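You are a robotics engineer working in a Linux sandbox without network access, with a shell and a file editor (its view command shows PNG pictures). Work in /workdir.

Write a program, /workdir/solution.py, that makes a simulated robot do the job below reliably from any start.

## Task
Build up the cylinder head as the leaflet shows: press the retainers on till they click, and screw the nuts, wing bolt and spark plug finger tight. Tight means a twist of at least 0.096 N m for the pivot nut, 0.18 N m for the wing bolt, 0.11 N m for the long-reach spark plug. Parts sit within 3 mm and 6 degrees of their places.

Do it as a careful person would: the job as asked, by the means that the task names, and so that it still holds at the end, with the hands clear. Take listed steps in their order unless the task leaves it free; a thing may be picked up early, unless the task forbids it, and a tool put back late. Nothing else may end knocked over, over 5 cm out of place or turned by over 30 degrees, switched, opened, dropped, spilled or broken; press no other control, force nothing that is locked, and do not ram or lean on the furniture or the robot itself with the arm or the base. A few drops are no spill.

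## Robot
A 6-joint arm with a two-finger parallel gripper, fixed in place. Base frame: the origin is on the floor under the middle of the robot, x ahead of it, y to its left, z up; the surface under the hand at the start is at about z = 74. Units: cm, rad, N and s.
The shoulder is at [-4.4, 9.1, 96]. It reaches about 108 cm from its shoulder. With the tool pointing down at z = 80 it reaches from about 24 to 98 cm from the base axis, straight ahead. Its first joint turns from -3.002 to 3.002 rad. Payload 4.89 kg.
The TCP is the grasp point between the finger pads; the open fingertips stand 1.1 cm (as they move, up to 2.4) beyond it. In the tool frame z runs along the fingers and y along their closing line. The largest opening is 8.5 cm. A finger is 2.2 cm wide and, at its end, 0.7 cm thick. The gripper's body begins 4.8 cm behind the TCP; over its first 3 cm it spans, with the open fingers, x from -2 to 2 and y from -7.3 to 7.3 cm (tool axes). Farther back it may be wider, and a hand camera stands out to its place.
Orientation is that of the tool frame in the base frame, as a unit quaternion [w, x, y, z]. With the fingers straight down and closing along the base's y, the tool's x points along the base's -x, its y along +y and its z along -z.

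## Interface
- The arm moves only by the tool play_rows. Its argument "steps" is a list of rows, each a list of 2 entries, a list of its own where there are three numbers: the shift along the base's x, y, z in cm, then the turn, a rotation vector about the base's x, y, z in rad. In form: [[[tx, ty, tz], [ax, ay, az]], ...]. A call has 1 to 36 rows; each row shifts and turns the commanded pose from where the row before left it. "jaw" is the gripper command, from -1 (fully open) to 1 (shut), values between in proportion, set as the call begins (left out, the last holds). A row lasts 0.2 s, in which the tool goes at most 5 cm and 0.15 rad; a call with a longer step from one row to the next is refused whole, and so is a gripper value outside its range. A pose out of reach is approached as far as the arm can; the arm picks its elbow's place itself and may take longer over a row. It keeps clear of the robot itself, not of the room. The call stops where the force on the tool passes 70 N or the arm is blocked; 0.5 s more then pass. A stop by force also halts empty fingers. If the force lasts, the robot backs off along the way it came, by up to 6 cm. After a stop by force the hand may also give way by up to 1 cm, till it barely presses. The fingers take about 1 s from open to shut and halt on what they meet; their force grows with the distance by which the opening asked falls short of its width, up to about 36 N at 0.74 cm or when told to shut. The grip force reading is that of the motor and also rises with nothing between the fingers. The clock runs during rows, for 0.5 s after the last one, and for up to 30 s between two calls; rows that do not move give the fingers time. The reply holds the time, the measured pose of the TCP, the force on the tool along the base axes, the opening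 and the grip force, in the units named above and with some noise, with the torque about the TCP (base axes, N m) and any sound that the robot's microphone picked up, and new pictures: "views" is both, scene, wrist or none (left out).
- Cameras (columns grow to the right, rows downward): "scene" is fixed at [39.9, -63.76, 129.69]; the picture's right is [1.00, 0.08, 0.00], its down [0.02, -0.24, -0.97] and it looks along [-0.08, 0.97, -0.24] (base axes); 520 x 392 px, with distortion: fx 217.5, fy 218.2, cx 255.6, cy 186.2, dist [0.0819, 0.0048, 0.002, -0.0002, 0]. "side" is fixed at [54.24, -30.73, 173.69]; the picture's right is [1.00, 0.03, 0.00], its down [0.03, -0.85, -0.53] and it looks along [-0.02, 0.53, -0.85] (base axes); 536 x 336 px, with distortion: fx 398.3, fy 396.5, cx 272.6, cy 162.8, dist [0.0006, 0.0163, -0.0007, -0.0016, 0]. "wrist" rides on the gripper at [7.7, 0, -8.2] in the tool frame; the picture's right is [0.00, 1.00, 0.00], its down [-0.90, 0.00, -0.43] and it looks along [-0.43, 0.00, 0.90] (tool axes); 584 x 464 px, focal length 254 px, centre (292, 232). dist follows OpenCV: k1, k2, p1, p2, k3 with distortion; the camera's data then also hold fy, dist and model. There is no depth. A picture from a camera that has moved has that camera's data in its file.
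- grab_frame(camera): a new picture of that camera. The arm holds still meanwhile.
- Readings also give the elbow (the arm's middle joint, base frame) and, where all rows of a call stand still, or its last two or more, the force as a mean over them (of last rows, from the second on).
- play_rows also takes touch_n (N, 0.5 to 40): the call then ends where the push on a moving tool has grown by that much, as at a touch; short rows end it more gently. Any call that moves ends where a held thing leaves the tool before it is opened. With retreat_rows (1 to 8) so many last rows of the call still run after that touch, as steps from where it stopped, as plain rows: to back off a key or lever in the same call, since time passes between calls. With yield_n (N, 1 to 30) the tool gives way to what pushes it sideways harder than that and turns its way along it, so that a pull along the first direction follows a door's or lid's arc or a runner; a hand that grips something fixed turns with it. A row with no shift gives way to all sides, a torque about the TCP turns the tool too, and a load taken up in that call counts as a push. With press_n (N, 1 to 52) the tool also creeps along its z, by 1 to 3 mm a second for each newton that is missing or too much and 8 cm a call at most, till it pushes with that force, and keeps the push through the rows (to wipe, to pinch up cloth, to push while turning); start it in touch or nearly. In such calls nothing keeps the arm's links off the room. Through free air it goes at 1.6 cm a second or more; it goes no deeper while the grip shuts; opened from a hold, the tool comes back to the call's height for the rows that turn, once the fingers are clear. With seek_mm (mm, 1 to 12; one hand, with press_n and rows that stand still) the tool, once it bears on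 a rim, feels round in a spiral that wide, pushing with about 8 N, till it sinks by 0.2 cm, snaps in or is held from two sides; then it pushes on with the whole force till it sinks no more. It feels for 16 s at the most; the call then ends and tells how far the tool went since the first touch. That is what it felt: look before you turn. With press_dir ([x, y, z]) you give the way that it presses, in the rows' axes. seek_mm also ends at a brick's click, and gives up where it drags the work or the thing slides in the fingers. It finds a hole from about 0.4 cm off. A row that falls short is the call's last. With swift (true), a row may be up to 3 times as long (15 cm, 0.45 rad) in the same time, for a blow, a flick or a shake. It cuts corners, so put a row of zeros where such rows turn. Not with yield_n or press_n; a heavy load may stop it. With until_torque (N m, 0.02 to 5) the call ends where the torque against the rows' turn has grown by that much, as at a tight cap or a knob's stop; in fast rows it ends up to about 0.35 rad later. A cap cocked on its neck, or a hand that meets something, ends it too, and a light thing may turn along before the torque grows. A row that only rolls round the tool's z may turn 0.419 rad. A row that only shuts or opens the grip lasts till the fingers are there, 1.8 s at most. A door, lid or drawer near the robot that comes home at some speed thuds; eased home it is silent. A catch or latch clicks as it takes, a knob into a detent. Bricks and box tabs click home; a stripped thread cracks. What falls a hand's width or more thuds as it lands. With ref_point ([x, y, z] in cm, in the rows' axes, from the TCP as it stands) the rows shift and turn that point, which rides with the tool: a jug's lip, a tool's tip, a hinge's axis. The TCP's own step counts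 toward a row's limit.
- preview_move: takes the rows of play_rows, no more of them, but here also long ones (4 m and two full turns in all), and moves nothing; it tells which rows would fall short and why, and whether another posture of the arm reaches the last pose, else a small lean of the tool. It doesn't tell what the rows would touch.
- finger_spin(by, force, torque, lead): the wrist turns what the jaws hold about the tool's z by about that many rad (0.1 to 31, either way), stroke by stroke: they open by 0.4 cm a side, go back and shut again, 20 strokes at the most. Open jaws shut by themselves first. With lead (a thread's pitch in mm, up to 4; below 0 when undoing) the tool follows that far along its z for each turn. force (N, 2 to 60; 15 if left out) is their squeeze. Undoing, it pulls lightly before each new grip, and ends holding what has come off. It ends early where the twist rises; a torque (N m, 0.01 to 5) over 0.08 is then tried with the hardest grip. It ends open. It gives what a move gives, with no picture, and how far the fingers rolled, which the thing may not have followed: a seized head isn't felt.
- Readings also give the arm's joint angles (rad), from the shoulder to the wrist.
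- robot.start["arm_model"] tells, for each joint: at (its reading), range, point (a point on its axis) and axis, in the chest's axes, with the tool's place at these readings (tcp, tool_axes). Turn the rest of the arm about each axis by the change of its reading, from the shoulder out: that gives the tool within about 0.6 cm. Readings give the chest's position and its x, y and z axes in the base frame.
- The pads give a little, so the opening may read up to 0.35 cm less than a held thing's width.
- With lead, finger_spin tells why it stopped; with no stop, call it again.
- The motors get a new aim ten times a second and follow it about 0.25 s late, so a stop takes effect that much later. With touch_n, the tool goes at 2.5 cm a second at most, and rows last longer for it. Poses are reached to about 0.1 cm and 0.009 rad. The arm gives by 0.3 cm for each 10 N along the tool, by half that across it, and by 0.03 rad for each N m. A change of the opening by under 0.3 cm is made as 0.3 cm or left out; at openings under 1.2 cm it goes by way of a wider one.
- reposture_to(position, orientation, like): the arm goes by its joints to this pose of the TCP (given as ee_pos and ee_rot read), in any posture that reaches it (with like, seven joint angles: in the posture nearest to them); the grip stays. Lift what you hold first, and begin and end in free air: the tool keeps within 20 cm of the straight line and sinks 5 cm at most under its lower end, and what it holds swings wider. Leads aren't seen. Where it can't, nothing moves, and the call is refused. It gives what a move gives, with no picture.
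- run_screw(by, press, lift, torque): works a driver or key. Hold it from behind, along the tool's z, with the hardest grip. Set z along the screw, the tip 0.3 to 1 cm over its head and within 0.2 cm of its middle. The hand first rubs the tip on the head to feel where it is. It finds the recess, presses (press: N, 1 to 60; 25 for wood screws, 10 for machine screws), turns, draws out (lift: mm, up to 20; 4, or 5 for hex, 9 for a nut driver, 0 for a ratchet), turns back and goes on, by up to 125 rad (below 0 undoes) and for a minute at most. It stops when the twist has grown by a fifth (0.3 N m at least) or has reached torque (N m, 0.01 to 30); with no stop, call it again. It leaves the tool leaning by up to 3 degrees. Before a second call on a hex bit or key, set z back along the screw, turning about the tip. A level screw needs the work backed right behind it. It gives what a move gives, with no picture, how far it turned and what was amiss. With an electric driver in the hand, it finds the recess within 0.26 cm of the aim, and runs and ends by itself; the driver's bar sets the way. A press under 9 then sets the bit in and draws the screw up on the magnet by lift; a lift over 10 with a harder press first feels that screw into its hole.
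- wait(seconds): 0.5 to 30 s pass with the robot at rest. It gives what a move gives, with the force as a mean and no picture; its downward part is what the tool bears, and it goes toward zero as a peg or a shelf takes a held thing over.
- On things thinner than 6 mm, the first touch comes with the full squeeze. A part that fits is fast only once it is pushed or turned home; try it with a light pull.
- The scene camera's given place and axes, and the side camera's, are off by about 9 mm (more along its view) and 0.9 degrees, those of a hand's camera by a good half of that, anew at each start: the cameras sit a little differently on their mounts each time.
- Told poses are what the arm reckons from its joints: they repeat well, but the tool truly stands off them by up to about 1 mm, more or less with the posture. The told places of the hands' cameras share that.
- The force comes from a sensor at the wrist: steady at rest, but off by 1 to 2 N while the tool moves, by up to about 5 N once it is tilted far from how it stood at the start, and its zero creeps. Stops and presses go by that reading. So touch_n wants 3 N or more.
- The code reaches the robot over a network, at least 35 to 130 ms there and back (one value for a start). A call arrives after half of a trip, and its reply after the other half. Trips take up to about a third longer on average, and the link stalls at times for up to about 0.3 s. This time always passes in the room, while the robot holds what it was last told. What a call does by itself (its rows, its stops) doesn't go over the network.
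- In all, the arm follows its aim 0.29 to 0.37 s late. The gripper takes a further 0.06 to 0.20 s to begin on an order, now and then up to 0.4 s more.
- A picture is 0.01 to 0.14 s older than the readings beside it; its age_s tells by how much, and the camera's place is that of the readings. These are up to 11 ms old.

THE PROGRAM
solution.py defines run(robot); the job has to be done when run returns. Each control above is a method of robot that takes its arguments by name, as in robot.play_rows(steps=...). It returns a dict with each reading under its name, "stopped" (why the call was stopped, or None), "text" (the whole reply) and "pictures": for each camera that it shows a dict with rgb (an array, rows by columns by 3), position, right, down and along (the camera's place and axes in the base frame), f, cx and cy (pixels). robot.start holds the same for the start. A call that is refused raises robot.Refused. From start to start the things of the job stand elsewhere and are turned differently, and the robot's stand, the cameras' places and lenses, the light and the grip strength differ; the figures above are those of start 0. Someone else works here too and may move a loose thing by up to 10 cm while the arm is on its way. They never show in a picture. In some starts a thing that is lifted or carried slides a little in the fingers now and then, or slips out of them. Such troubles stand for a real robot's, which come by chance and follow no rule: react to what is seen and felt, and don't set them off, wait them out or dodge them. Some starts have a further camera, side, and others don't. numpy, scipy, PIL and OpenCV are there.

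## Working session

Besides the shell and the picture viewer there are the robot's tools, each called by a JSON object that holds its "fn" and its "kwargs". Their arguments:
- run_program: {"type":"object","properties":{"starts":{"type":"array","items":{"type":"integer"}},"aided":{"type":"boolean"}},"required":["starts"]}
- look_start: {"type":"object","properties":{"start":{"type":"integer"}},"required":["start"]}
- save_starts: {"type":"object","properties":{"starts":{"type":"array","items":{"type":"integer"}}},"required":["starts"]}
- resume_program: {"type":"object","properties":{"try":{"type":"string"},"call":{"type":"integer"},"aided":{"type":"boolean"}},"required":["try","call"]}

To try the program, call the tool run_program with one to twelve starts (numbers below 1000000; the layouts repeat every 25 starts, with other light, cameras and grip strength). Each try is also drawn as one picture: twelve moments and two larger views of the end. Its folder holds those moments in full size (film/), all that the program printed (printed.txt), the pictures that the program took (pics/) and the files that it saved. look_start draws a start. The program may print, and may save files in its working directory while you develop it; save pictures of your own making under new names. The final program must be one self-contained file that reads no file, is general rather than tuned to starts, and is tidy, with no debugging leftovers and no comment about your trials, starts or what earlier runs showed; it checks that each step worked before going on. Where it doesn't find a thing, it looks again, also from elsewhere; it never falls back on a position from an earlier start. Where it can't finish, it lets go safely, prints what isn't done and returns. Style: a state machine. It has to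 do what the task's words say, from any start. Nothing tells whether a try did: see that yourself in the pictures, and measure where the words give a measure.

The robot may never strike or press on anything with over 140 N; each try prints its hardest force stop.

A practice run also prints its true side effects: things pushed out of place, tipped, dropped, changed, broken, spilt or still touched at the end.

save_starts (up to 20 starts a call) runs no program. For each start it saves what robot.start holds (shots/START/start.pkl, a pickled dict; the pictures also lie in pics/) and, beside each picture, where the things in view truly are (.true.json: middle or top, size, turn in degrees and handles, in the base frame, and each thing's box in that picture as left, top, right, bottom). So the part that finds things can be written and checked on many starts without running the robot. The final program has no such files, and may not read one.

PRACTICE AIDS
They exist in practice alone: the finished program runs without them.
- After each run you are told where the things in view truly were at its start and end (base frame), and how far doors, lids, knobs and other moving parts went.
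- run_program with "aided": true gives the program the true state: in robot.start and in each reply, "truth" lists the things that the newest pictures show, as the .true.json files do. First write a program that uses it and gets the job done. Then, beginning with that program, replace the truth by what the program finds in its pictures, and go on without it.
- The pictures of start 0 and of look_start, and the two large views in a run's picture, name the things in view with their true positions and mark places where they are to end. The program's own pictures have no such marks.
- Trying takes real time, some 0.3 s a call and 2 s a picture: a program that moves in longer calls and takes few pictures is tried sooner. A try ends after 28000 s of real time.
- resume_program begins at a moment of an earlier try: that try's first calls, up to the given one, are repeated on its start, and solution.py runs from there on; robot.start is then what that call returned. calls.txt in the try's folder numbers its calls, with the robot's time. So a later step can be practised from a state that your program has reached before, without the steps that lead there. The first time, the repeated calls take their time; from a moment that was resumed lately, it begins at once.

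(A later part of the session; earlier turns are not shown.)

```bash
cd /workdir; cat src/50_*; cat src/55_*
```

```text
# ---------------------------------------------------------------------------------------------
# Seeing
# ---------------------------------------------------------------------------------------------

# Brightness and two colour differences; the latter count for more, as shadows leave them alone.
OPPONENT = np.array([[1 / 3, 1 / 3, 1 / 3], [1.0, -1.0, 0.0], [0.35, 0.35, -0.7]], np.float32)


def gripper(opening):
    """The gripper's shape in the tool frame. It hides things; only its pads' edges are looked for."""
    tip, half = fingertip(opening), opening / 2
    spread = opening / MAX_OPENING

    def strip(depth, y0, y1):
        return oblong(depth, (y1 - y0) / 2) + (0, (y0 + y1) / 2)

    face = np.vstack([oblong(1.1, 1.875, 0.5)[:8], oblong(1.1, 1.875)[2:]])
    solids = [prism(oblong(3.9, 5.5, 2), -9, -5.6, role="plain")]
    for yaw in (0, np.pi):
        finger = [prism(face, -half - 0.74, -half - 0.04, (0, tip - 1.875)).moved(ON_EDGE),
                  Solid(strip(0.9, half + 0.75, half + 1.9), strip(0.8, half + 0.75, half + 1.4),
                        tip - 3.8, tip - 0.7, "plain"),
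                  Solid(strip(2.0, 0.4 + spread, 6.6), strip(1.5, half + 0.3, half + 2.8),
                        -6.5, tip - 4.2, "plain")]
        solids += [solid.moved(level(0, 0, 0, yaw)) for solid in finger]
    return Shape(solids)


def sample(image, pixels):
    """The image's values at any array of pixel positions."""
    flat = np.asarray(pixels, np.float32).reshape(-1, 2)
    padded = np.vstack([flat, np.zeros((-len(flat) % 512 + 512, 2), np.float32)]).reshape(-1, 512, 2)
    values = cv2.remap(image, padded, None, cv2.INTER_LINEAR)
    return values.reshape(-1, *image.shape[2:])[:len(flat)].reshape(*np.shape(pixels)[:-1], *image.shape[2:])


def edge_field(colour, noise):
    """At each pixel the edge's direction, doubled, as a vector that is near 1 long on a clear edge."""
    gx, gy = (cv2.Sobel(colour, cv2.CV_32F, *order, scale=1 / 8) for order in ((1, 0), (0, 1)))
    xx, yy, xy = (gx * gx).sum(2), (gy * gy).sum(2), (gx * gy).sum(2)
    return np.dstack([xx - yy, 2 * xy]) / (xx + yy + noise ** 2)[..., None]


def doubled(normals):
    return np.stack([normals[..., 0] ** 2 - normals[..., 1] ** 2, 2 * normals[..., 0] * normals[..., 1]], -1)


def log_colour(colours):
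    red, green, blue = np.log(colours.reshape(-1, 3) + 4.0).T
    return np.median([red - green, blue - green, (red + green + blue) / 3], 1)


class Camera:
    """How the wrist camera sits: as told, and how far it truly stands off that."""

    def __init__(self):
        self.offset = np.zeros(6)
        self.mounts = []

    def correction(self, offset=None):
        offset = self.offset if offset is None else offset
        return frame(rot(offset[3:]), offset[:3])

    @property
    def mount(self):
        mean = np.mean(self.mounts, 0)
        return frame(Rotation.from_matrix(mean[:3, :3]).as_matrix(), mean[:3, 3])


class View:
    """A picture of the wrist camera."""

    def __init__(self, camera, picture, tool, opening):
        axes = np.array([picture["right"], picture["down"], picture["along"]]).T
        self.camera = camera
        self.told = frame(Rotation.from_matrix(axes).as_matrix(), picture["position"])
        camera.mounts.append(inverse(tool) @ self.told)
        self.tool = self.told @ inverse(camera.mount)
        self.gripper = Thing("gripper", self.tool, gripper(opening))
        self.rgb = np.ascontiguousarray(picture["rgb"], np.uint8)
        self.size = np.array(self.rgb.shape[1::-1])
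        self.focal, self.centre = picture["f"], np.array([picture["cx"], picture["cy"]]) - 0.5
        self.colour = cv2.GaussianBlur(cv2.transform(self.rgb.astype(np.float32), OPPONENT), (0, 0), 0.8)
        slope = np.linalg.norm(np.diff(self.colour[:self.size[1] // 2], axis=1), axis=2)
        self.noise = np.float32(2.5 * np.median(slope))
        self.field = edge_field(self.colour, self.noise)
        self.usual = log_colour(self.rgb[:self.size[1] // 2:4, ::4])

    @property
    def pose(self):
        return self.told @ self.camera.correction()

    def project(self, points, pose=None):
        local = apply(inverse(self.pose if pose is None else pose), points)
        return self.centre + self.focal * local[..., :2] / np.maximum(local[..., 2:], 0.5)

    def inside(self, pixels, margin=4):
        return ((pixels > margin) & (pixels < self.size - margin)).all(-1)

    def open_area(self, things=(), margin=5):
        """1 at the pixels that neither the gripper nor one of the things covers."""
        area = np.ones(self.rgb.shape[:2], np.uint8)
        for thing in [self.gripper, *things]:
            for corners in thing.shape.corners:
                hull = cv2.convexHull(self.project(apply(thing.pose, corners)).astype(np.int32))
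                cv2.fillConvexPoly(area, hull, 0)
        return cv2.erode(area, np.ones((margin, margin), np.uint8))

    def features(self):
        """Rays to the picture's distinct spots, and their descriptors."""
        sift = cv2.SIFT_create(1200, contrastThreshold=0.008, enable_precise_upscale=True)
        spots, descriptors = sift.detectAndCompute(cv2.cvtColor(self.rgb, cv2.COLOR_RGB2GRAY),
                                                   self.open_area(margin=21))
        pixels = np.array([spot.pt for spot in spots]).reshape(-1, 2)
        return unit(np.c_[(pixels - self.centre) / self.focal, np.ones(len(pixels))]), descriptors


class Outline:
    """The edge points of a thing that one view should show, with their normals in the picture."""

    def __init__(self, thing, view, others):
        eye = view.pose[:3, 3]
        shown = thing.shape.outline(apply(inverse(thing.pose), eye))
        points = apply(thing.pose, thing.shape.edges[shown, 0])
        pixels = view.project(points)
        along = view.project(points + 0.01 * thing.shape.edges[shown, 1] @ thing.pose[:3, :3].T) - pixels
        length = 100 * np.linalg.norm(along, axis=1) * np.linalg.norm(points - eye, axis=1) / view.focal
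        keep = view.inside(pixels) & (length > 0.3)
        sight = unit(eye - thing.middle)
        for other in [view.gripper, *others]:
            aside = np.linalg.norm(np.cross(other.middle - thing.middle, sight))
            if other is not thing and keep.any() and aside < other.shape.radius + thing.shape.radius:
                keep[keep] = ~other.hides(points[keep], eye)
        self.view, self.index = view, shown[keep]
        self.share = keep.mean() if len(keep) else 0.0
        self.points, self.weights = thing.shape.edges[self.index, 0], np.minimum(length[keep], 1)
        self.normals = unit(along[keep])[:, ::-1] * (1, -1)

    def agreement(self, poses):
        """For each pose of the thing, how well each point lies on an edge of its direction."""
        pixels = self.view.project(apply_each(poses, self.points))
        return (sample(self.view.field, pixels) * doubled(self.normals)).sum(-1)

    def nearest_edges(self, pose, reach):
        """For each point the place along its normal where the picture has an edge, and its weight."""
        pixels = self.view.project(apply(pose, self.points))
        steps = np.arange(-reach - 1, reach + 1.01, 0.5)
        across = pixels[:, None] + steps[:, None] * self.normals[:, None]
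        sideways = (self.normals[:, ::-1] * (1, -1))[:, None]
        profile = sum(sample(self.view.colour, across + k * sideways) for k in (-1, 0, 1)) / 3
        slope = np.linalg.norm(profile[:, 2:] - profile[:, :-2], axis=2)
        middle = slope[:, 1:-1]
        peaks = np.where((middle >= slope[:, :-2]) & (middle >= slope[:, 2:]), middle, 0)
        merit = peaks / (peaks + 2 * self.view.noise) * np.exp(-0.5 * (steps[2:-2] / reach) ** 2)
        best, rows = merit.argmax(1), np.arange(len(pixels))
        before, peak, after = (slope[rows, best + k] for k in range(3))
        offset = steps[best + 2] + 0.25 * (before - after) / np.minimum(before - 2 * peak + after, -1e-6)
        strength = peaks[rows, best] ** 2
        return ((pixels * self.normals).sum(1) + np.where(strength > 0, offset, 0),
                strength / (strength + (2 * self.view.noise) ** 2))


class Doubt:
    """How far a pose may be off: spreads along and about three axes through a pivot."""

    def __init__(self, pose, pivot, shift, turn, axes=np.eye(3)):
        self.pose, self.pivot = pose, pivot
        self.shifts, self.turns = axes * np.asarray(shift, float), axes * np.asarray(turn, float)

    def poses(self, amounts):
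        """The poses that are off by so many spreads, six numbers to a row."""
        turn = Rotation.from_rotvec(amounts[:, 3:] @ self.turns.T).as_matrix()
        poses = np.tile(np.eye(4), (len(amounts), 1, 1))
        poses[:, :3, :3] = turn @ self.pose[:3, :3]
        poses[:, :3, 3] = self.pivot + turn @ (self.pose[:3, 3] - self.pivot) + amounts[:, :3] @ self.shifts.T
        return poses


def outlines(thing, views, others):
    found = [Outline(thing, view, others) for view in views]
    return [outline for outline in found if len(outline.points) >= 8]


def likeness(seen, poses):
    """For each pose, how well the views show the outlines there: 0 by chance, 1 at best."""
    if not seen:
        return np.zeros(len(poses))
    return np.average(np.hstack([outline.agreement(poses) for outline in seen]), 1,
                      np.hstack([outline.weights for outline in seen]))


def fit(thing, views, others, doubt, tries=400):
    """Moves the thing, within the doubt, to where its edges lie on those of the pictures.
    Gives its likeness there."""
    amounts, scatter = np.zeros(6), 1.0
    random = np.random.default_rng(0)
    for _ in range(3):
        thing.pose = doubt.poses(amounts[None])[0]
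        seen = outlines(thing, views, others)
        if not seen:
            return 0.0
        trials = amounts + np.vstack([np.zeros(6), scatter * random.normal(size=(tries, 6))])
        amounts = trials[np.argmax(likeness(seen, doubt.poses(trials)) - 0.003 * (trials ** 2).sum(1))]
        scatter *= 0.4
    for reach in (3.0, 2.0, 1.5, 1.5):
        thing.pose = doubt.poses(amounts[None])[0]
        seen = outlines(thing, views, others)
        if not seen:
            return 0.0
        targets, weights = np.hstack([outline.nearest_edges(thing.pose, reach) for outline in seen])
        for _ in range(3):
            poses = doubt.poses(amounts + np.vstack([np.zeros(6), 0.01 * np.eye(6)]))
            places = np.hstack([(outline.view.project(apply_each(poses, outline.points)) * outline.normals).sum(-1)
                                for outline in seen])
            error, slopes = targets - places[0], (places[1:] - places[0]) / 0.01
            weighted = slopes * weights / (1 + (error / (0.35 * reach)) ** 2)
            amounts = amounts + np.linalg.solve(weighted @ slopes.T + 4 * np.eye(6), weighted @ error - 4 * amounts)
    thing.pose = doubt.poses(amounts[None])[0]
    return likeness(seen, thing.pose[None])[0]


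def calibrate(camera, views):
    """Finds how the camera truly sits from spots that several views share. Gives the table's height."""
    features = [view.features() for view in views]
    pairs = []
    for (a, (rays_a, keys_a)), (b, (rays_b, keys_b)) in itertools.combinations(zip(views, features), 2):
        if 4 < gap(a.told, b.told) < 45 and min(len(rays_a), len(rays_b)) > 2:
            pairs += [(a.told, rays_a[best.queryIdx], b.told, rays_b[best.trainIdx])
                      for best, second in cv2.BFMatcher().knnMatch(keys_a, keys_b, k=2)
                      if best.distance < 0.72 * second.distance]
    if len(pairs) < 40:
        return None
    told_a, rays_a, told_b, rays_b = map(np.array, zip(*pairs))
    axes = camera.mount[:3, :3]
    *across_tool, along_tool = axes @ camera.offset[:3]

    def widened(free):
        """The whole offset; its part along the tool does not show in pictures and stays as it is."""
        return np.r_[np.r_[free[:2], along_tool] @ axes, free[2:]]

    def sights(offset):
        a, b = told_a @ camera.correction(offset), told_b @ camera.correction(offset)
        return (a[:, :3, 3], np.einsum("nij,nj->ni", a[:, :3, :3], rays_a),
                b[:, :3, 3], np.einsum("nij,nj->ni", b[:, :3, :3], rays_b))

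    def misses(offset):
        eye_a, a, eye_b, b = sights(offset)
        across_a, across_b = np.cross(unit(eye_b - eye_a), a), np.cross(unit(eye_b - eye_a), b)
        miss = (across_a * b).sum(1) / np.sqrt((across_a ** 2 + across_b ** 2).sum(1) + 1e-6)
        return np.r_[views[0].focal * miss, offset * np.repeat([0.6, 30], 3)]

    free = np.r_[across_tool, camera.offset[3:]]
    for scale in (4, 1.5, 0.5):
        free = least_squares(lambda free: misses(widened(free)), free, loss="cauchy", f_scale=scale,
                             x_scale=[1, 1, 0.02, 0.02, 0.02]).x
    camera.offset = widened(free)
    eye_a, a, eye_b, b = sights(camera.offset)
    normal = np.cross(a, b)
    good = (abs(misses(camera.offset)[:-6]) < 1) & (np.linalg.norm(normal, axis=1) > 0.15)
    ranges = (np.cross(eye_b - eye_a, b) * normal).sum(1)[good] / (normal ** 2).sum(1)[good]
    heights = eye_a[good, 2] + ranges * a[good, 2]
    if len(heights) < 20:
        return None
    support = np.exp(-((heights[:, None] - heights) / 0.25) ** 2).sum(1)
    return float(np.median(heights[abs(heights - heights[support.argmax()]) < 0.3]))


class Chart:
    """The views' edges laid onto level planes over a square of the table, to search things on."""

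    def __init__(self, views, table, centre, half, cell, known=()):
        self.table, self.cell = table, cell
        self.count = fft.next_fast_len(int(2 * half / cell))
        self.corner = np.asarray(centre[:2]) - cell * self.count / 2
        self.views = [(view, view.open_area(known).astype(np.float32)) for view in views]
        self.spectra = {}

    def spectrum(self, height):
        if height not in self.spectra:
            total = np.zeros((self.count, self.count, 2), np.float32)
            weights = np.full((self.count, self.count), 0.02, np.float32)
            steps = self.cell * np.arange(self.count, dtype=np.float32)
            for view, area in self.views:
                back = inverse(view.pose)
                origin = apply(back, [*self.corner, self.table + height])
                plane = np.c_[back[:3, :2] * self.cell, origin]
                lens = np.array([[view.focal, 0, view.centre[0]], [0, view.focal, view.centre[1]], [0, 0, 1]])
                colour, shown = (cv2.warpPerspective(image, lens @ plane, weights.shape,
                                                     flags=cv2.INTER_LINEAR | cv2.WARP_INVERSE_MAP)
                                 for image in (view.colour, area))
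                x, y, z = (view.pose[:3, 3] - [*self.corner, self.table + height]).astype(np.float32)
                squared = (steps - x) ** 2 + (steps[:, None] - y) ** 2 + z ** 2
                weight = cv2.erode(shown, None) * (z ** 2 / squared) ** 2 * (900 / squared)
                weight *= origin[2] + back[2, 0] * steps + back[2, 1] * steps[:, None] > 1
                total += weight[..., None] * edge_field(colour, view.noise * view.focal * self.cell / np.sqrt(squared))
                weights += weight
            field = cv2.GaussianBlur(total / weights[..., None], (0, 0), 0.6)
            self.spectra[height] = fft.fft2(field[..., 0] + 1j * field[..., 1])
        return self.spectra[height]

    def search(self, kind, rest, period, count):
        """The likeliest poses of a thing that rests so, turned any way about the vertical."""
        shape = SHAPES[kind]
        rest = shifted(rest, -apply(rest, shape.middle) * [1, 1, 0])
        edges = shape.edges[shape.outline(apply(inverse(rest), 500 * UP))]
        points, directions = apply(rest, edges[:, 0]), edges[:, 1] @ rest[:3, :3].T
        grade = 1.5 * self.cell
        heights = np.round(np.round(points[:, 2] / grade) * grade, 2)
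        useful = np.hypot(directions[:, 0], directions[:, 1]) > 0.5
        layers = sorted(set(heights), key=lambda height: -(useful & (heights == height)).sum())[:3]
        useful &= np.isin(heights, layers)
        places = (points[:, 0] + 1j * points[:, 1]) / self.cell
        phases = -np.exp(2j * np.arctan2(directions[:, 1], directions[:, 0])) / useful.sum()
        best = np.zeros((self.count, self.count), np.float32)
        yaws = np.zeros_like(best)
        turns = max(1, int(period * abs(places).max() / 2))
        for yaw in np.arange(turns) * period / turns:
            product = 0
            for height in layers:
                chosen = useful & (heights == height)
                cells = np.round(places[chosen] * np.exp(1j * yaw))
                kernel = np.zeros(best.shape, np.complex64)
                np.add.at(kernel, (cells.imag.astype(int), cells.real.astype(int)), phases[chosen] * np.exp(2j * yaw))
                product = product + self.spectrum(height) * fft.fft2(kernel).conj()
            match = fft.ifft2(product).real
            yaws[match > best] = yaw
            np.maximum(best, match, out=best)
        reach = int(0.9 / self.cell) * 2 + 3
        rows, columns = np.nonzero((best == cv2.dilate(best, np.ones((reach, reach)))) & (best > 0.1))
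        order = np.argsort(-best[rows, columns])[:count]
        return [level(*(self.corner + self.cell * np.array([column, row])), self.table, yaws[row, column]) @ rest
                for row, column in zip(rows[order], columns[order])]


# How things rest, each with the turn after which it looks the same: first as they are laid out,
# then as they may lie after a fall.
STANDING = level(0, 0, 0)
FULL = 2 * np.pi
RESTS = {
    "head": [(STANDING, FULL)],
    "rack": [(STANDING, FULL)],
    "leaflet": [(frame(rot([0, -LEAFLET_SLOPE, 0])), FULL)],
    "cover": [(STANDING, np.pi)],
    "gasket": [(level(0, 0, STAND_HEIGHT), np.pi), (STANDING, np.pi)],
    "spring": [(STANDING, 0), (lying("spring"), np.pi)],
    "retainer": [(STANDING, 0), (lying("retainer"), np.pi)],
    "nut": [(STANDING, 60 * DEG), (lying("nut"), np.pi)],
    "rocker": [(STANDING, FULL), (lying("rocker", 90 * DEG), FULL)],
    "rod": [(lying("rod"), np.pi)],
    "bolt": [(lying("bolt", 90 * DEG), FULL), (lying("bolt", 90 * DEG, 0.65), FULL)],
    "plug": [(lying("plug"), FULL), (lying("plug", lift=0.65), FULL)],
}
# Each thing's colour against the bench's: the logarithms of red over green, of blue over green,
# and of the brightness.
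STEEL = (-0.1, 0.12, 0.0)
TINTS = {
    "head": (-0.11, 0.14, -0.2), "rack": (-0.29, 0.41, -0.1), "leaflet": (-0.15, 0.18, 0.5),
    "cover": (0.71, 0.12, -0.4), "gasket": (0.2, -0.11, -0.2), "spring": (-0.38, -0.16, -0.3),
    "retainer": (0.02, 0.07, -0.75), "rocker": (0.02, -0.22, -0.2), "nut": STEEL, "rod": STEEL,
    "bolt": STEEL, "plug": STEEL,
}


def tint(thing, seen):
    """The thing's colour just inside its edges, against the picture's usual colour."""
    tints = []
    for outline in seen:
        point, _, first, second = thing.shape.edges[outline.index].transpose(1, 0, 2)
        inner = np.vstack([point + 0.22 * way for way in (-unit(first + second), unit(first - second))])
        inner = inner[thing.shape.contains(inner)]
        if len(inner):
            view = outline.view
            colours = sample(view.rgb, view.project(apply(thing.pose, inner)))
            tints.append(log_colour(colours) - view.usual)
    return np.median(tints, 0) if tints else np.full(3, 9.0)
```

```bash
cd /workdir; cat src/58_*; cat dev/log.py; cat dev/aidlib.py | head -60; cat dev/ed.py; cat dev/lg.sh
```

```text
# Turns about its own axis, in degrees, after which a thing looks much the same.
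TWINS = {"head": (90, 180, 270), "rack": (180,), "cover": (90,), "gasket": (90,), "rocker": (180,),
         "nut": (20, 40), "bolt": (30, 60, 90, 120, 150), "plug": (30,)}
# The least merit of a true find.
MERITS = {"head": 0.45, "rack": 0.45, "leaflet": 0.4, "cover": 0.35, "gasket": 0.25, "spring": 0.15,
          "retainer": 0.25, "nut": 0.12, "rocker": 0.22, "rod": 0.25, "bolt": 0.22, "plug": 0.2}


def resting(thing, spread):
    """The doubt about a thing that stands or lies on something."""
    axis = thing.pose[:3, 2]
    if thing.kind == "leaflet":
        return Doubt(thing.pose, thing.pose[:3, 3], (2 * spread, 2 * spread, 0.2), (0, 0.03, 0.1 * spread),
                     rot(azimuth(axis) * UP))
    if thing.kind in SHAFTS and not thing.on_its_side:
        return Doubt(thing.pose, thing.pose[:3, 3], (0.05, 0.05, 0.1), (0.025, 0.025, 0.15 * (thing.kind != "rod")))
    yaw = min(0.15, 1.2 * spread / thing.shape.radius)
    if thing.on_its_side:
        return Doubt(thing.pose, thing.middle, (spread, spread, 0.2), (0.15, 0.06, yaw), rot(azimuth(axis) * UP))
    return Doubt(thing.pose, thing.middle, (spread, spread, 0.04),
                 (0, 0, 0 if thing.kind in ("spring", "retainer") else yaw))


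def lying_flat(thing, table):
    """The doubt about a thing on its side, if nothing but the table is under it."""
    axes = rot(azimuth(thing.pose[:3, 2]) * UP)
    pose = frame(axes, table * UP) @ lying(thing.kind, thing.roll)
    pose = shifted(pose, (thing.middle - apply(pose, thing.shape.middle)) * [1, 1, 0])
    return Doubt(pose, apply(pose, thing.shape.middle), (0.1, 0.1, 0.02), (0.05, 0.001, 0.02), axes)


class Eyes:
    """Takes pictures with the wrist camera and finds things in them."""

    def __init__(self, arm, bench):
        self.arm, self.bench = arm, bench
        self.camera = Camera()

    def snap(self):
        picture = self.arm.picture()
        return View(self.camera, picture, self.arm.pose, self.arm.width)

    def best_views(self, thing, views, count=5):
        """The nearest views that show most of the thing."""
        def distance(view):
            return np.linalg.norm(view.pose[:3, 3] - thing.middle)

        views = sorted((view for view in views if view.inside(view.project(thing.middle), 0)), key=distance)
        seen = outlines(thing, views[:2 * count], self.bench.things)
        seen.sort(key=lambda outline: distance(outline.view) / outline.share)
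        return [outline.view for outline in seen[:count]]

    def settle(self, thing, views, spread, twins=False):
        """Fits a thing at rest, if asked also turned to its look-alike poses. Gives its likeness."""
        starts = [thing.pose]
        if twins:
            starts += [thing.pose @ level(0, 0, 0, turn * DEG) for turn in TWINS.get(thing.kind, ())]
            if thing.kind in ("bolt", "plug") and not thing.upright:
                starts += [turned(pose, np.pi * UP, thing.middle) for pose in starts]
        results = []
        for thing.pose in starts:
            results.append((fit(thing, views, self.bench.things, resting(thing, spread)), thing.pose))
        best, pose = max(results, key=lambda result: result[0])
        thing.pose = pose
        if twins and thing.on_its_side and thing.kind in SHAFTS:
            flat = fit(thing, views, self.bench.things, lying_flat(thing, self.bench.table))
            if flat < 0.8 * best:
                thing.pose = pose
        return best

    def merit(self, thing, views):
        """How sure it is that the thing stands there, by its edges and its colour."""
        seen = outlines(thing, views, self.bench.things)
        if len(seen) < 2:
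            return 0.0
        merit = likeness(seen, thing.pose[None])[0]
        if thing.kind != "head":
            merit *= np.exp(-0.5 * (((tint(thing, seen) - TINTS[thing.kind]) / (0.16, 0.16, 0.6)) ** 2).sum())
        return merit

    def find(self, kinds, views, centre, half, cell, fallen=False):
        """Searches a square of the table for one thing for each entry of kinds, and adds those that
        it finds to the bench. Gives them."""
        if not kinds:
            return []
        chart = Chart(views, self.bench.table, centre, half, cell, self.bench.things)
        candidates = []
        for kind in sorted(set(kinds)):
            for rest, period in RESTS[kind][:None if fallen else 1]:
                for pose in chart.search(kind, rest, period, 3 + 3 * kinds.count(kind)):
                    thing = Thing(kind, pose)
                    close = self.best_views(thing, views)
                    self.settle(thing, close, 1.2 * cell)
                    candidates.append((self.merit(thing, close) / MERITS[kind], thing, close))
        wanted, found = list(kinds), []
        for merit, thing, close in sorted(candidates, key=lambda entry: -entry[0] * entry[1].shape.radius ** 0.5):
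            if merit > 1 and thing.kind in wanted and self.bench.distance(thing.middle[None])[0] > 0.4:
                self.settle(thing, close, cell, twins=True)
                wanted.remove(thing.kind)
                found.append(thing)
                self.bench.things.append(thing)
        return found

    def find_at(self, thing, views):
        """Adds the thing to the bench if the views show it about where its pose is."""
        close = self.best_views(thing, views)
        self.settle(thing, close, 0.2, twins=True)
        if self.merit(thing, close) > MERITS[thing.kind]:
            self.bench.things.append(thing)

    def confirm(self, thing, views):
        """Fits a thing to close views. Tells whether the newest of them shows it there."""
        self.settle(thing, views, 0.25, twins=True)
        return likeness(outlines(thing, views[-1:], self.bench.things), thing.pose[None])[0] > 0.2

    def in_hand(self, part, held, hold, shaken):
        """The pose of the held part in the tool frame, as a picture shows it now. It is taken to
        have slid or swivelled in the fingers only if it fits clearly better so."""
        view = self.snap()
        start, axes = view.tool @ held, view.tool[:3, :3]
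        point = apply(start, hold.point)
        doubts = [(0.0, Doubt(start, point, (0.07, 0.04, 0.07), (0.006, 0.008, 0.006), axes))]
        for way in {tuple(np.round(way, 1)) for way in (axes[:, 2], -UP)}:
            way = unit(np.array(way))
            doubts += [(0.06, Doubt(shifted(start, slide * way), point + slide * way, (0.08, 0.04, 0.2),
                                    (0.008, 0.02, 0.008), rot(swing(axes[:, 2], way)) @ axes))
                       for slide in (-0.5, 0.4, 0.9)]
        if shaken or part.kind != "rod":
            doubts.append((0.1, Doubt(start, point, (0.3, 0.04, 0.3), (0.008, 0.08, 0.008), axes)))
        seen, results = Thing(part.kind, start), []
        for handicap, doubt in doubts:
            results.append((fit(seen, [view], [], doubt, 800) - handicap, seen.pose))
        return inverse(view.tool) @ max(results, key=lambda result: result[0])[1]

    def inspect(self, part, views, starts):
        """Fits a part that has been put on, from each of some poses. Gives its best likeness."""
        yaw = 0.15 if part.kind in ("nut", "bolt", "plug") else 0.05 * (part.kind in TWINS)
        results = []
        for part.pose in starts:
            doubt = Doubt(part.pose, part.middle, (0.15, 0.15, 0.2), (0.02, 0.02, yaw))
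            results.append((fit(part, views, self.bench.things, doubt), part.pose))
        best, part.pose = max(results, key=lambda result: result[0])
        return best

    def raise_bench(self, rise):
        """Corrects the height of all that was seen, and the camera's place along the tool."""
        self.camera.offset[:3] -= rise * self.camera.mount[2, :3]
        self.bench.table += rise
        for thing in self.bench.things:
            thing.pose = shifted(thing.pose, rise * UP)


import pickle,time,traceback,os
np.set_printoptions(precision=2,suppress=True,linewidth=200)
def f2(v): return '('+','.join('%.2f'%x for x in np.ravel(v))+')'
class Dev(Job):
    def __init__(s,robot):
        super().__init__(robot)
        s.out=open('log.txt','w'); s.n=0; s.truth=[]; s.saved=[]; s.notes=[]
        arm,eyes=s.arm,s.eyes
        if ONLY: s.steps=[x for x in s.steps if x.kind in ONLY]
        call=arm.call
        def logged(rows,**o):
            s.n+=1
            try: return call(rows,**o)
            finally:
                r=arm.reply
                if 'views' in o: s.truth=r.get('truth',[])
                s.out.write('    #%d t%.0f n%d %s p%s w%.2f f%s tq%.2f r%.2f %s %s\n'%(s.n,r['t'],len(rows),o or '',f2(arm.pose[:3,3]),arm.width,f2(arm.force),r['torque'][2],arm.roll,(r['stopped'] or '')[:45],[l for l in r['text'].splitlines() if l.startswith('heard')] or ''))
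                if 'heard' in r['text'] and 'snap' not in r['text']: s.note([l for l in r['text'].splitlines() if l.startswith('heard')][0])
        arm.call=logged
        snap=eyes.snap
        def snapped():
            v=snap(); v.n=s.n
            s.saved.append(dict(n=s.n,state=s.state,pic={k:(cv2.imencode('.jpg',x,[cv2.IMWRITE_JPEG_QUALITY,97,cv2.IMWRITE_JPEG_SAMPLING_FACTOR,cv2.IMWRITE_JPEG_SAMPLING_FACTOR_444])[1] if k=='rgb' else x) for k,x in arm.reply['pictures']['wrist'].items()},pose=arm.pose.copy(),width=arm.width,truth=s.truth,offset=eyes.camera.offset.copy(),table=s.bench.table,
                things=[(t.kind,t.pose.copy(),t.fitted,t is s.part) for t in s.bench.things],held=None if s.held is None else s.held.copy()))
            return v
        eyes.snap=snapped
        ih=eyes.in_hand
        def in_hand(part,held,*a):
            new=ih(part,held,*a); d=new[:3,3]-held[:3,3]
            s.log('HAND %s change%s rot%s prior-err %s err %s'%(part.kind,f2(d),f2(rotvec(new[:3,:3]@held[:3,:3].T)/DEG),s.err(Thing(part.kind,arm.pose@held),arm.pose),s.err(Thing(part.kind,arm.pose@new),arm.pose)))
            return new
        eyes.in_hand=in_hand
        cf=eyes.confirm
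        def confirm(t,views):
            m=t.middle; ok=cf(t,views)
            s.log('CONF %s %s like %.2f moved%s err %s'%(t.kind,ok,likeness(outlines(t,views[-1:],s.bench.things),t.pose[None])[0],f2(t.middle-m),s.err(t)))
            return ok
        eyes.confirm=confirm
        ins=eyes.inspect
        def inspect(t,views,starts):
            p=starts[0]; l=ins(t,views,starts); H=s.bench.head.pose
            s.log('INSP %s like %.2f off%s rot%s err %s truth %s'%(t.kind,l,f2((t.pose[:3,3]-p[:3,3])@H[:3,:3]),f2(rotvec(t.pose[:3,:3]@p[:3,:3].T)/DEG),s.err(t),s.raw(t)))
            return l
        eyes.inspect=inspect
    def match(s,t):
        c=[x for x in s.truth if KIND.get(x['name'].split()[0])==t.kind]
        return min(c,key=lambda x:np.linalg.norm(np.array(x['centre'])-t.middle)) if c else None
    def raw(s,t):
        x=s.match(t)
        return x and '%s y%.0f t%.0f'%(x['centre'],x['yaw'],x['tilt'])
    def err(s,t,tool=None):
        x=s.match(t)
        if not x: return '-'
        m=t.shape.middle.copy()
        if t.kind=='rocker': m[0]=0.05
        d=apply(t.pose,m)-x['centre']
        if tool is not None: d=d@tool[:3,:3]
        return '%s tilt %.0f/%.0f'%(f2(d),np.degrees(np.arccos(np.clip(t.pose[2,2],-1,1))),x['tilt'])
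    def log(s,text): s.out.write(text+'\n'); s.out.flush()
    def note(s,text): s.log('NOTE '+text); s.notes.append('#%d %s'%(s.n,text.replace('the ','')[:60]))
    def plan(s):
        t0=time.process_time(); super().plan(); g=s.grasp
        s.log('PLAN %s -> %s hold %d tilt %.0f open %.1f cost %.1f cpu %.1f'%(s.part.kind,s.place.name,HOLDS[s.part.kind].index(g.hold),np.degrees(np.arccos(-g.pose[2,2])),g.opening,g.cost,time.process_time()-t0))
    def insert(s,pose):
        n=s.n
        try: super().insert(pose)
        finally:
            if s.held is not None:
                d=(s.arm.pose@s.held)[:3,3]-pose[:3,3]
                s.log('INS %s %s calls %d d%s'%(s.part.kind,s.place.name,s.n-n,f2(d)))
                if s.n-n>9: s.notes.append('%s/%s %d calls'%(s.part.kind,s.place.name,s.n-n))
    def take_stock(s,views,*a):
        before=list(s.bench.things); super().take_stock(views,*a)
        s.log('STOCK '+'; '.join('%s %.2f %s'%(t.kind,s.eyes.merit(t,s.eyes.best_views(t,views)) if t.kind!='stand' else 0,f2(t.middle)) for t in s.bench.things if t not in before)+' MISSING %s'%s.missing())
    def feel_table(s):
        z=s.bench.table; super().feel_table(); s.log('TABLE %.2f -> %.2f head %s yaw %.2f cam %s'%(z,s.bench.table,f2(s.bench.head.pose[:3,3]),azimuth(s.bench.head.pose[:3,0])/DEG,f2(s.eyes.camera.offset*[1,1,1,57,57,57])))
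    def run(s):
        for st in State:
            name=st.name.lower()
            if hasattr(s,name):
                def wrapped(f=getattr(s,name),name=name):
                    s.state=name; s.log('== %s #%d %s cpu %.0f'%(name,s.n,s.steps[0].kind if s.steps else '',time.process_time()))
                    if name=='search': s.note('search '+s.steps[0].kind)
                    try: return f()
                    except Setback as e: s.note('%s(%s): %s'%(name,s.steps[0].kind if s.steps else '',e)); raise
                setattr(s,name,wrapped)
        try: super().run()
        except Exception: traceback.print_exc(limit=-3); s.log(traceback.format_exc())
        finally:
            s.log('END '+'; '.join('%s %s y%.0f t%.0f'%(x['name'],x['centre'],x['yaw'],x['tilt']) for x in s.truth)); pickle.dump(s.saved,open('views.pkl','wb')); s.out.close()
            print('left',len(s.steps),'calls',s.n,'cpu %.0f'%time.process_time(),'|',' | '.join(s.notes)[:420])
def run(robot): Dev(robot).run()
KIND={'green':'spring','push':'rod','rocker':'rocker','cork':'gasket','red':'cover','spring':'retainer','pivot':'nut','wing':'bolt','long-reach':'plug','cylinder':'leaflet'}
def truth_thing(t):
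    kind=KIND[t['name'].split()[0]]; c=np.array(t['centre'],float); yaw=t['yaw']*DEG; tilt=t['tilt']*DEG
    if kind=='leaflet':
        a=yaw+np.pi/2
        return Thing(kind,frame(rot(a*UP)@rot([0,-LEAFLET_SLOPE,0]),np.r_[c[:2],74]-9.65*heading(a)))
    if kind in('bolt','plug'): R=rot(yaw*UP)@rot([tilt,0,0])
    elif t['tilt']>20: R=rot(yaw*UP)@rot([tilt,0,0])
    elif kind in('rocker','gasket','cover'): R=rot((yaw+np.pi/2)*UP)
    else: R=rot(yaw*UP)
    th=Thing(kind,frame(R,c))
    mid=th.shape.middle.copy()
    if kind=='rocker': mid[0]=0.05
    th.pose=frame(R,c-R@mid)
    if th.upright and abs(th.pose[2,3]-74)<0.12: th.pose[2,3]=74
    return th
def fixtures(things):
    rods=[t for t in things if t['name']=='push rod']
    a=(rods[0]['yaw']+90)*DEG; R=rot(a*UP)
    r1=max([R.T@np.array(t['centre']) for t in rods],key=lambda v:v[1])
    H=frame(R,np.r_[(R@(r1-[8,-22,0]))[:2],74])
    return [Thing('head',H),Thing('rack',H@level(8,-29.4,0)),Thing('stand',H@level(-7,21,0))]
import re
def sub(f,a,b,n=1):
    s=open(f).read(); assert s.count(a)>=1,(f,a); assert n==0 or s.count(a)==n,(f,a,s.count(a)); open(f,'w').write(s.replace(a,b))
def between(f,a,b,new):
    s=open(f).read(); i=s.index(a); j=s.index(b,i); open(f,'w').write(s[:i]+new+s[j:])
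#!/bin/bash
# lg.sh run from to [width] : log lines between two calls
awk -v a=$2 -v b=$3 '/^    #/{n=substr($1,2)+0} n>=a&&n<=b' /workdir/runs/*$1/log.txt | sed "s/^    //; s/'//g; s/stopped in row/STOP/; s/touch_n: 4.0/T/; s/{views: wrist}/V/; s/{jaw: \(-\?[0-9]\.[0-9]\)[0-9]*}/J\1/" | cut -c1-${4:-150}
```

```bash
cd /workdir; ls runs | tail -30; cat dev/probes.py; grep -h "^INS " runs/033_*/log.txt | awk '{k=$2" "$3; n[k]++; c[k]+=$5; if($5>m[k])m[k]=$5} END{for(k in n) print k,n[k],c[k]/n[k],m[k]}' | sort; cat dev/plan_test.py; cat dev/rlib.py
```

```text
029_start109
029_start110
029_start111
029_start125
030_start5
031_start5
032_start200
032_start201
032_start203
032_start204
032_start205
032_start208
032_start209
032_start210
032_start213
032_start214
032_start222
032_start224
033_start302
033_start306
033_start307
033_start311
033_start312
033_start315
033_start316
033_start317
033_start318
033_start319
033_start320
033_start321
import sys,re,glob
# probes.py run kind : positions at each touch of the long insertions
for r,kind in zip(sys.argv[1::2],sys.argv[2::2]):
    L=open(glob.glob('runs/*'+r)[0]+'/log.txt').read().split('\n'); cur=None
    for l in L:
        if l.startswith('HAND '+kind): cur=[]; head=l
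        elif l.startswith('INS ') and cur is not None:
            if len(cur)>1: print(r,head[:150]); print('   ',' '.join(cur)); print('   ',l)
            cur=None
        elif cur is not None and 'stopped' in l:
            m=re.search(r'#(\d+).*p\((.*?)\) w(\S+) f\((.*?)\)',l); p=[float(x) for x in m[2].split(',')]
            if not cur: p0=p; cur.append('#%s(%.2f,%.2f,%.2f)'%(m[1],*p))
            else: cur.append('(%.2f,%.2f,%.2f)'%(p[0]-p0[0],p[1]-p0[1],p[2]-p0[2]))
bolt rack 1 28 28
bolt seat 10 5 5
bolt table 2 4 4
cover seat 10 4 4
gasket seat 10 4 4
nut seat 22 4.18182 8
nut table 2 4 4
plug seat 11 8.45455 53
plug table 1 4 4
retainer seat 26 10.3462 53
retainer table 2 4 4
rocker seat 22 4.18182 8
rocker table 5 4 4
rod seat 26 12.5385 52
spring seat 24 4 4
spring table 1 4 4
import sys,time,pickle; sys.path.insert(0,'dev')
import glob
for f in sorted(glob.glob('src/[1-9]*.py'))+['dev/aidlib.py']: exec(compile(open(f).read(),f,'exec'))
from m3 import truth
class Rb: pass
def setup(i):
    rb=Rb(); rb.start=pickle.load(open(f'shots/{i}/start.pkl','rb'))
    J=Job(rb); b=J.bench; T=truth(i)
    b.things=fixtures(T)+[truth_thing(t) for t in T]
    if not b.all('leaflet'): b.things.append(Thing('leaflet',b.head.pose@level(20.2,-2,0)@frame(rot([0,-LEAFLET_SLOPE,0]))))
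    b.outline_area(); return J
if __name__=='__main__':
  for i in range(int(sys.argv[1]),int(sys.argv[2])):
    J=setup(i); b=J.bench; out=[]; t0=time.time()
    while J.steps:
        st=J.steps[0]
        if J.choose() is State.SEARCH: out.append('MISSING '+st.kind); J.steps.pop(0); continue
        p=J.part; hist=[]
        for k in range(4):
            try: J.plan()
            except Setback as e: hist.append('NONE'); break
            g=J.grasp; held=inverse(g.pose)@p.pose
            pose=J.planner.placements(p,g,held,J.place)[0]
            J.arm.pose=shifted(g.pose,4*UP); J.arm.width=g.hold.width
            try: J.planner.route(shifted(pose,(J.place.clear+HOVER)*UP)@inverse(held),g.hold.width,[p],apply(held,p.points()))
            except Setback: hist.append('NOROUTE')
            room=J.planner.room([pose@inverse(held)],g.release,[p],[(0,0)])[0]
            hist.append('%s(h%d t%.0f c%.1f%s)'%(J.place.name,HOLDS[p.kind].index(g.hold),np.degrees(np.arccos(-g.pose[2,2])),g.cost,' room%.2f'%room if room<.35 else ''))
            p.pose=pose if J.place.name!='table' else shifted(pose,-.4*UP)
            if J.place.name=='seat': break
        if len(hist)>1 or 'NO' in ''.join(hist) or 'room' in ''.join(hist): out.append(p.kind+':'+'>'.join(hist))
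        p.pose=b.head.pose@level(*st.at,st.ends); p.fitted=True; J.steps.pop(0)
    print(i,'%.1fs'%(time.time()-t0),out,flush=True)
import sys,pickle,glob,time,os; sys.path.insert(0,'dev')
for f in sorted(glob.glob('src/[1-9]*.py'))+['dev/aidlib.py']: exec(compile(open(f).read(),f,'exec'))
exec(open('dev/vlib.py').read().split("def overlay")[1].join(["def overlay",""]).split("def others")[0])
np.set_printoptions(precision=2,suppress=True,linewidth=200)
def rundir(r): return glob.glob('runs/%s'%r)[0] if '_' in r else r
_c={}
def recs(r):
    if r not in _c: _c.clear(); _c[r]=pickle.load(open('runs/%s/views.pkl'%r,'rb'))
    return _c[r]
def view(r,n,offset=None):
    R=recs(r); d=[x for x in R if x['n']==n][0]; cam=Camera()
    for x in R:
        if x['n']<=n:
            p=x['pic']; cam.mounts.append(inverse(x['pose'])@frame(Rotation.from_matrix(np.array([p['right'],p['down'],p['along']]).T).as_matrix(),p['position']))
    p=dict(d['pic']); p['rgb']=cv2.imdecode(p['rgb'],1)
    v=View(cam,p,d['pose'],d['width']); cam.offset=d['offset'].copy() if offset is None else offset
    v.n=n; v.truth=d['truth']; v.held=d['held']; v.state=d['state']; v.table=d['table']; v.things=[]; v.part=None; v.width=d['width']
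    for k,pose,fitted,me in d['things']:
        t=Thing(k,pose); t.fitted=fitted; v.things.append(t)
        if me: v.part=t
    if v.held is not None and v.part: v.part.pose=v.tool@v.held
    return v
def show(items,cols=3,R=None,S=1,all=False):
    ims=[]
    for r,n in items:
        v=view(r,n); T=v.things if all or v.part is None else [v.part]
        im=overlay(v,T,v.things,None if R is None else v.part.middle,R or 0,S,1.15)
        cv2.putText(im,'%s #%d'%(r[-6:],n),(4,14),0,.5,(255,255,0),1); ims.append(im)
    grid(ims,cols)
```

```bash
cd /workdir; for r in 302 306 307 311 312 315 316 317 318 319 320 321; do python dev/probes.py 033_start$r rod 033_start$r retainer 033_start$r plug 033_start$r bolt | cut -c1-330; done
```

```text
033_start302 HAND rod change(-0.08,-0.03,-0.21) rot(0.12,1.04,-0.00) prior-err (0.00,-0.03,0.10) tilt 0/1 err (-0.18,-0.04,-0.11) tilt 1/1
    #201(58.28,-7.57,90.40) (-0.07,0.00,0.89) (0.14,-0.01,-1.88)
    INS rod seat calls 11 d(0.21,0.05,0.19)
033_start306 HAND rod change(-0.07,0.03,-0.25) rot(-0.16,0.93,0.00) prior-err (0.08,-0.02,0.08) tilt 0/1 err (-0.08,-0.01,-0.17) tilt 1/1
    #226(50.03,46.66,90.57) (-0.02,-0.04,0.93) (0.12,0.11,-2.06)
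    INS rod seat calls 11 d(0.13,0.14,0.22)
033_start307 HAND rod change(-0.09,0.07,-0.26) rot(-0.23,0.97,0.00) prior-err (0.03,0.03,0.01) tilt 0/1 err (-0.15,0.07,-0.24) tilt 1/1
    #213(49.99,53.77,90.04) (-0.05,-0.06,0.82) (0.16,0.14,-1.43)
    INS rod seat calls 11 d(0.18,0.23,0.26)
033_start307 HAND retainer change(-0.18,0.03,0.15) rot(-0.00,1.37,0.00) prior-err (-0.02,0.01,0.01) tilt 0/0 err (-0.21,0.04,0.16) tilt 2/0
    #147(53.56,57.30,90.09) (-0.12,-0.18,0.11) (0.08,0.06,-1.20)
    INS retainer seat calls 12 d(0.11,0.11,-0.08)
033_start312 HAND rod change(-0.00,0.04,-0.43) rot(-0.15,1.99,0.00) prior-err (0.02,0.01,0.14) tilt 0/0 err (-0.16,0.04,-0.29) tilt 2/0
    #231(49.95,46.58,90.46) (-0.06,0.00,0.92) (0.05,0.09,-1.95)
    INS rod seat calls 11 d(0.07,0.18,0.41)
033_start312 HAND retainer change(-0.17,0.02,0.19) rot(-0.00,1.18,-0.00) prior-err (0.02,-0.04,0.02) tilt 0/1 err (-0.16,-0.02,0.20) tilt 1/1
    #168(53.61,50.30,90.00) (-0.15,-0.14,0.24) (0.07,0.01,-1.07)
    INS retainer seat calls 12 d(0.15,0.06,-0.08)
033_start315 HAND retainer change(-0.04,-0.00,0.02) rot(0.00,0.07,-0.00) prior-err (0.07,-0.01,0.02) tilt 0/1 err (0.03,-0.01,0.03) tilt 0/1
    #116(63.51,-12.59,89.99) (-0.04,0.06,-0.01) (0.08,-0.08,0.10) (0.05,0.06,-1.12)
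    INS retainer seat calls 16 d(0.03,0.06,0.08)
033_start316 HAND retainer change(0.04,-0.00,0.08) rot(0.00,0.09,0.00) prior-err (-0.06,-0.05,-0.01) tilt 0/1 err (-0.03,-0.06,0.08) tilt 0/1
    #116(53.87,43.08,89.57) (-0.22,-0.10,0.66) (0.08,0.05,0.47) (-0.05,0.07,0.55) (0.06,-0.08,0.54) (-0.39,-0.22,0.67) (0.22,0.12,0.68) (-0.33,0.00,0.66) (0.13,0.01,0.51) (0.09,0.17,0.62) (-0.13,-0.21,0.68) (-0.51,-0.29,0.66) (0.44,0.24,0.67)
    INS retainer seat calls 52 d(0.44,0.28,2.19)
033_start316 HAND retainer change(-0.09,-0.00,0.15) rot(-0.00,0.84,0.00) prior-err (0.02,-0.03,0.09) tilt 0/0 err (-0.08,-0.03,0.24) tilt 1/0
    #170(53.73,43.03,90.13) (-0.22,-0.11,0.10) (0.15,0.06,-1.23)
    INS retainer seat calls 12 d(0.17,0.09,-0.14)
033_start316 HAND retainer change(-0.19,0.00,0.19) rot(0.00,0.72,-0.00) prior-err (0.10,-0.02,0.04) tilt 0/0 err (-0.10,-0.02,0.23) tilt 1/0
    #209(50.01,46.66,90.13) (-0.25,-0.11,0.08) (0.07,0.04,-1.23)
    INS retainer seat calls 12 d(0.14,0.07,-0.10)
033_start317 HAND rod change(0.73,-0.04,-0.33) rot(0.16,5.22,-0.01) prior-err (0.13,0.09,-0.02) tilt 0/0 err (0.39,0.07,-0.32) tilt 6/0
    #199(50.08,46.53,95.68) (-0.19,-0.09,0.02) (0.13,0.09,-0.58) (-0.18,0.06,-0.59) (0.10,-0.12,-0.60) (-0.27,-0.31,-0.03) (0.28,0.25,-0.58) (-0.31,-0.04,-0.01) (0.24,0.05,-0.59) (0.05,0.23,-0.61) (-0.06,-0.33,0.00) (-0.38,-0.36,-2.48) (0.40,0.33,-2.54)
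    INS rod seat calls 50 d(0.45,0.39,5.75)
033_start317 HAND rod change(0.78,-0.03,-0.40) rot(0.16,5.43,-0.01) prior-err (0.10,0.11,0.03) tilt 0/1 err (0.39,0.09,-0.34) tilt 5/1
    #275(46.36,50.23,95.00) (-0.12,-0.08,0.00) (0.16,0.08,-0.01) (-0.05,0.06,-0.01) (0.10,-0.16,0.01) (-0.21,-0.29,0.57) (0.28,0.19,0.00) (-0.20,-0.04,-0.02) (0.31,-0.03,-0.01) (-0.02,0.16,-0.01) (0.02,-0.32,-0.04) (-0.33,-0.40,0.55) (0.45,0.34,0.01)
    INS rod seat calls 52 d(0.38,0.33,7.69)
033_start318 HAND bolt change(-0.22,-0.03,0.24) rot(0.10,-1.68,-0.10) prior-err (0.07,0.01,-0.01) tilt 0/1 err (-0.05,-0.01,0.13) tilt 2/1
    #516(79.85,29.41,83.64) (-0.21,0.00,-0.01) (0.10,0.03,-0.01) (-0.17,0.14,0.01) (-0.05,-0.13,-0.01) (-0.49,-0.07,0.00) (0.27,0.06,-3.00)
    INS bolt rack calls 28 d(0.34,0.08,-0.14)
033_start319 HAND retainer change(-0.16,-0.01,0.17) rot(-0.00,1.21,0.00) prior-err (0.03,0.00,0.05) tilt 0/1 err (-0.14,-0.01,0.22) tilt 1/1
    #173(64.40,39.50,90.06) (-0.28,-0.08,0.16) (0.05,-0.02,-1.12)
    INS retainer seat calls 12 d(0.15,0.03,-0.06)
033_start320 HAND rod change(0.52,-0.04,-0.03) rot(0.15,2.78,-0.00) prior-err (0.09,0.01,0.23) tilt 0/1 err (0.36,-0.02,0.20) tilt 3/1
    #241(58.54,2.34,95.53) (-0.21,-0.03,-7.10)
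    INS rod seat calls 9 d(-0.17,0.00,-0.04)
033_start320 HAND rod change(0.00,0.01,0.01) rot(0.00,0.02,-0.00) prior-err (0.05,-0.04,-0.98) tilt 0/1 err (0.06,-0.04,-0.98) tilt 0/1
    #270(58.48,7.55,89.61) (-0.12,0.05,0.02) (0.14,0.02,0.45) (-0.02,0.11,0.00) (0.02,-0.10,0.44) (-0.19,0.00,1.25) (0.21,0.02,1.95) (-0.17,0.12,1.29) (0.15,-0.10,1.72) (0.10,0.14,0.05) (-0.11,-0.08,0.21) (-0.16,-0.10,0.97) (0.18,-0.13,1.98)
    INS rod seat calls 43 d(0.17,-0.17,3.91)
033_start320 HAND rod change(0.54,0.06,-0.03) rot(-0.26,2.73,0.01) prior-err (-0.04,-0.10,-1.02) tilt 0/2 err (0.25,-0.07,-1.04) tilt 3/2
    #315(58.44,7.53,89.67) (-0.13,-0.03,-0.04) (0.09,0.03,0.63) (0.03,0.14,-0.04) (0.00,-0.06,0.41) (-0.23,0.04,0.79) (0.13,0.02,1.59) (-0.19,0.17,-0.01) (0.05,0.01,0.76) (0.13,0.06,1.54) (-0.14,-0.12,1.67) (-0.31,-0.06,2.51) (0.28,-0.01,3.26)
    INS rod seat calls 40 d(0.26,-0.07,5.30)
033_start320 HAND rod change(0.66,0.02,0.11) rot(-0.11,2.42,0.01) prior-err (-0.11,-0.04,-0.95) tilt 0/3 err (0.34,-0.03,-0.82) tilt 2/3
    #356(58.63,7.57,92.95) (-0.23,0.02,-3.31)
    INS rod seat calls 8 d(-0.23,0.03,0.96)
033_start320 HAND retainer change(-0.04,-0.00,0.01) rot(0.00,0.07,0.00) prior-err (0.05,-0.04,0.17) tilt 0/0 err (0.01,-0.05,0.18) tilt 0/0
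    #116(63.51,2.39,89.92) (-0.19,0.00,0.26) (0.10,-0.02,0.08) (0.02,0.05,-0.25) (-0.04,-0.14,0.16) (-0.36,0.04,0.24) (0.29,-0.12,0.24) (-0.19,0.22,0.25) (0.09,-0.14,0.18) (0.17,0.09,0.17) (-0.25,-0.11,0.24) (-0.47,0.13,0.22) (0.46,-0.17,0.22)
    INS retainer seat calls 53 d(0.45,-0.15,2.22)
033_start320 HAND retainer change(-0.12,-0.02,0.14) rot(0.00,0.61,0.00) prior-err (0.05,-0.04,0.16) tilt 0/0 err (-0.07,-0.05,0.30) tilt 1/0
    #171(63.41,2.44,89.99) (-0.16,0.07,0.15) (0.07,-0.07,-1.19)
    INS retainer seat calls 12 d(0.15,-0.05,-0.15)
033_start320 HAND plug change(-0.13,-0.02,0.07) rot(0.08,1.00,-0.09) prior-err (0.08,0.03,0.00) tilt 0/0 err (-0.09,0.02,0.13) tilt 1/0
    #816(59.30,-4.95,88.81) (-0.14,-0.08,0.06) (0.14,0.10,0.02) (-0.08,0.13,0.00) (0.04,-0.02,-0.04) (-0.38,-0.19,0.23) (0.28,0.18,0.19) (-0.30,0.09,0.21) (0.25,-0.09,0.18) (0.04,0.18,0.06) (-0.09,-0.14,0.05) (-0.42,-0.23,0.22) (0.37,0.25,0.20)
    INS plug seat calls 53 d(0.38,0.18,2.28)
033_start321 HAND retainer change(-0.13,-0.02,0.20) rot(0.01,1.12,0.00) prior-err (-0.02,-0.06,-0.02) tilt 0/0 err (-0.16,-0.08,0.17) tilt 1/0
    #165(50.05,46.62,90.13) (-0.14,-0.07,0.09) (0.19,0.11,-1.18)
    INS retainer seat calls 12 d(0.15,0.13,-0.11)
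```

```bash
cd /workdir; grep -n "nut" runs/033_start307/log.txt | cut -c1-200 | head -30
```

```text
50:STOCK gasket 0.88 (33.70,63.94,75.77); cover 0.80 (47.49,71.65,78.20); head 0.68 (55.17,52.30,82.18); rack 0.80 (80.10,38.53,75.70); stand 0.00 (33.70,63.94,74.93); rod 0.53 (74.86,43.87,79.37); ro
382:== choose #273 nut cpu 42
383:== look #273 nut cpu 42
386:CONF nut True like 0.41 moved(0.04,-0.02,0.00) err (-0.05,0.05,-0.00) tilt 0/0
387:== fetch #275 nut cpu 42
388:PLAN nut -> seat hold 1 tilt 0 open 3.3 cost 0.0 cpu 0.1
391:CONF nut True like 0.40 moved(0.00,0.01,0.00) err (-0.04,0.06,-0.00) tilt 0/0
392:PLAN nut -> seat hold 1 tilt 0 open 3.3 cost 0.0 cpu 0.1
399:== put #283 nut cpu 42
402:HAND nut change(-0.02,0.03,0.00) rot(0.00,0.04,0.02) prior-err (0.02,-0.01,-0.06) tilt 0/0 err (0.00,0.02,-0.06) tilt 0/0
406:INS nut seat calls 4 d(0.01,-0.03,0.18)
407:== fasten #288 nut cpu 43
468:== check #348 nut cpu 43
475:INSP nut like 0.60 off(0.01,0.00,0.00) rot(-0.06,-0.10,-0.92) err (-0.07,0.06,0.02) tilt 0/0 truth [55.6, 51.9, 89.6] y0 t0
476:== choose #354 nut cpu 43
477:== look #354 nut cpu 43
480:CONF nut True like 0.77 moved(0.05,-0.01,0.00) err (-0.04,0.02,-0.01) tilt 0/0
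481:== fetch #356 nut cpu 44
482:PLAN nut -> seat hold 1 tilt 0 open 3.3 cost 0.0 cpu 0.1
485:CONF nut True like 0.49 moved(0.01,0.01,0.00) err (-0.03,0.02,-0.01) tilt 0/0
486:PLAN nut -> seat hold 1 tilt 0 open 3.3 cost 0.0 cpu 0.1
493:== put #364 nut cpu 44
496:HAND nut change(-0.08,0.02,-0.07) rot(0.01,0.00,0.01) prior-err (0.07,0.03,0.15) tilt 0/0 err (-0.00,0.05,0.08) tilt 0/0
500:INS nut seat calls 4 d(0.05,0.00,0.08)
501:== fasten #369 nut cpu 45
521:== check #387 nut cpu 45
528:INSP nut like 0.11 off(-0.05,0.03,-0.21) rot(-0.00,-0.02,17.75) err (-3.81,3.71,-0.19) tilt 0/0 truth [55.6, 51.9, 89.6] y0 t0
529:== search #393 nut cpu 45
530:NOTE search nut
539:STOCK nut 0.56 (41.06,61.61,74.94) MISSING []
```

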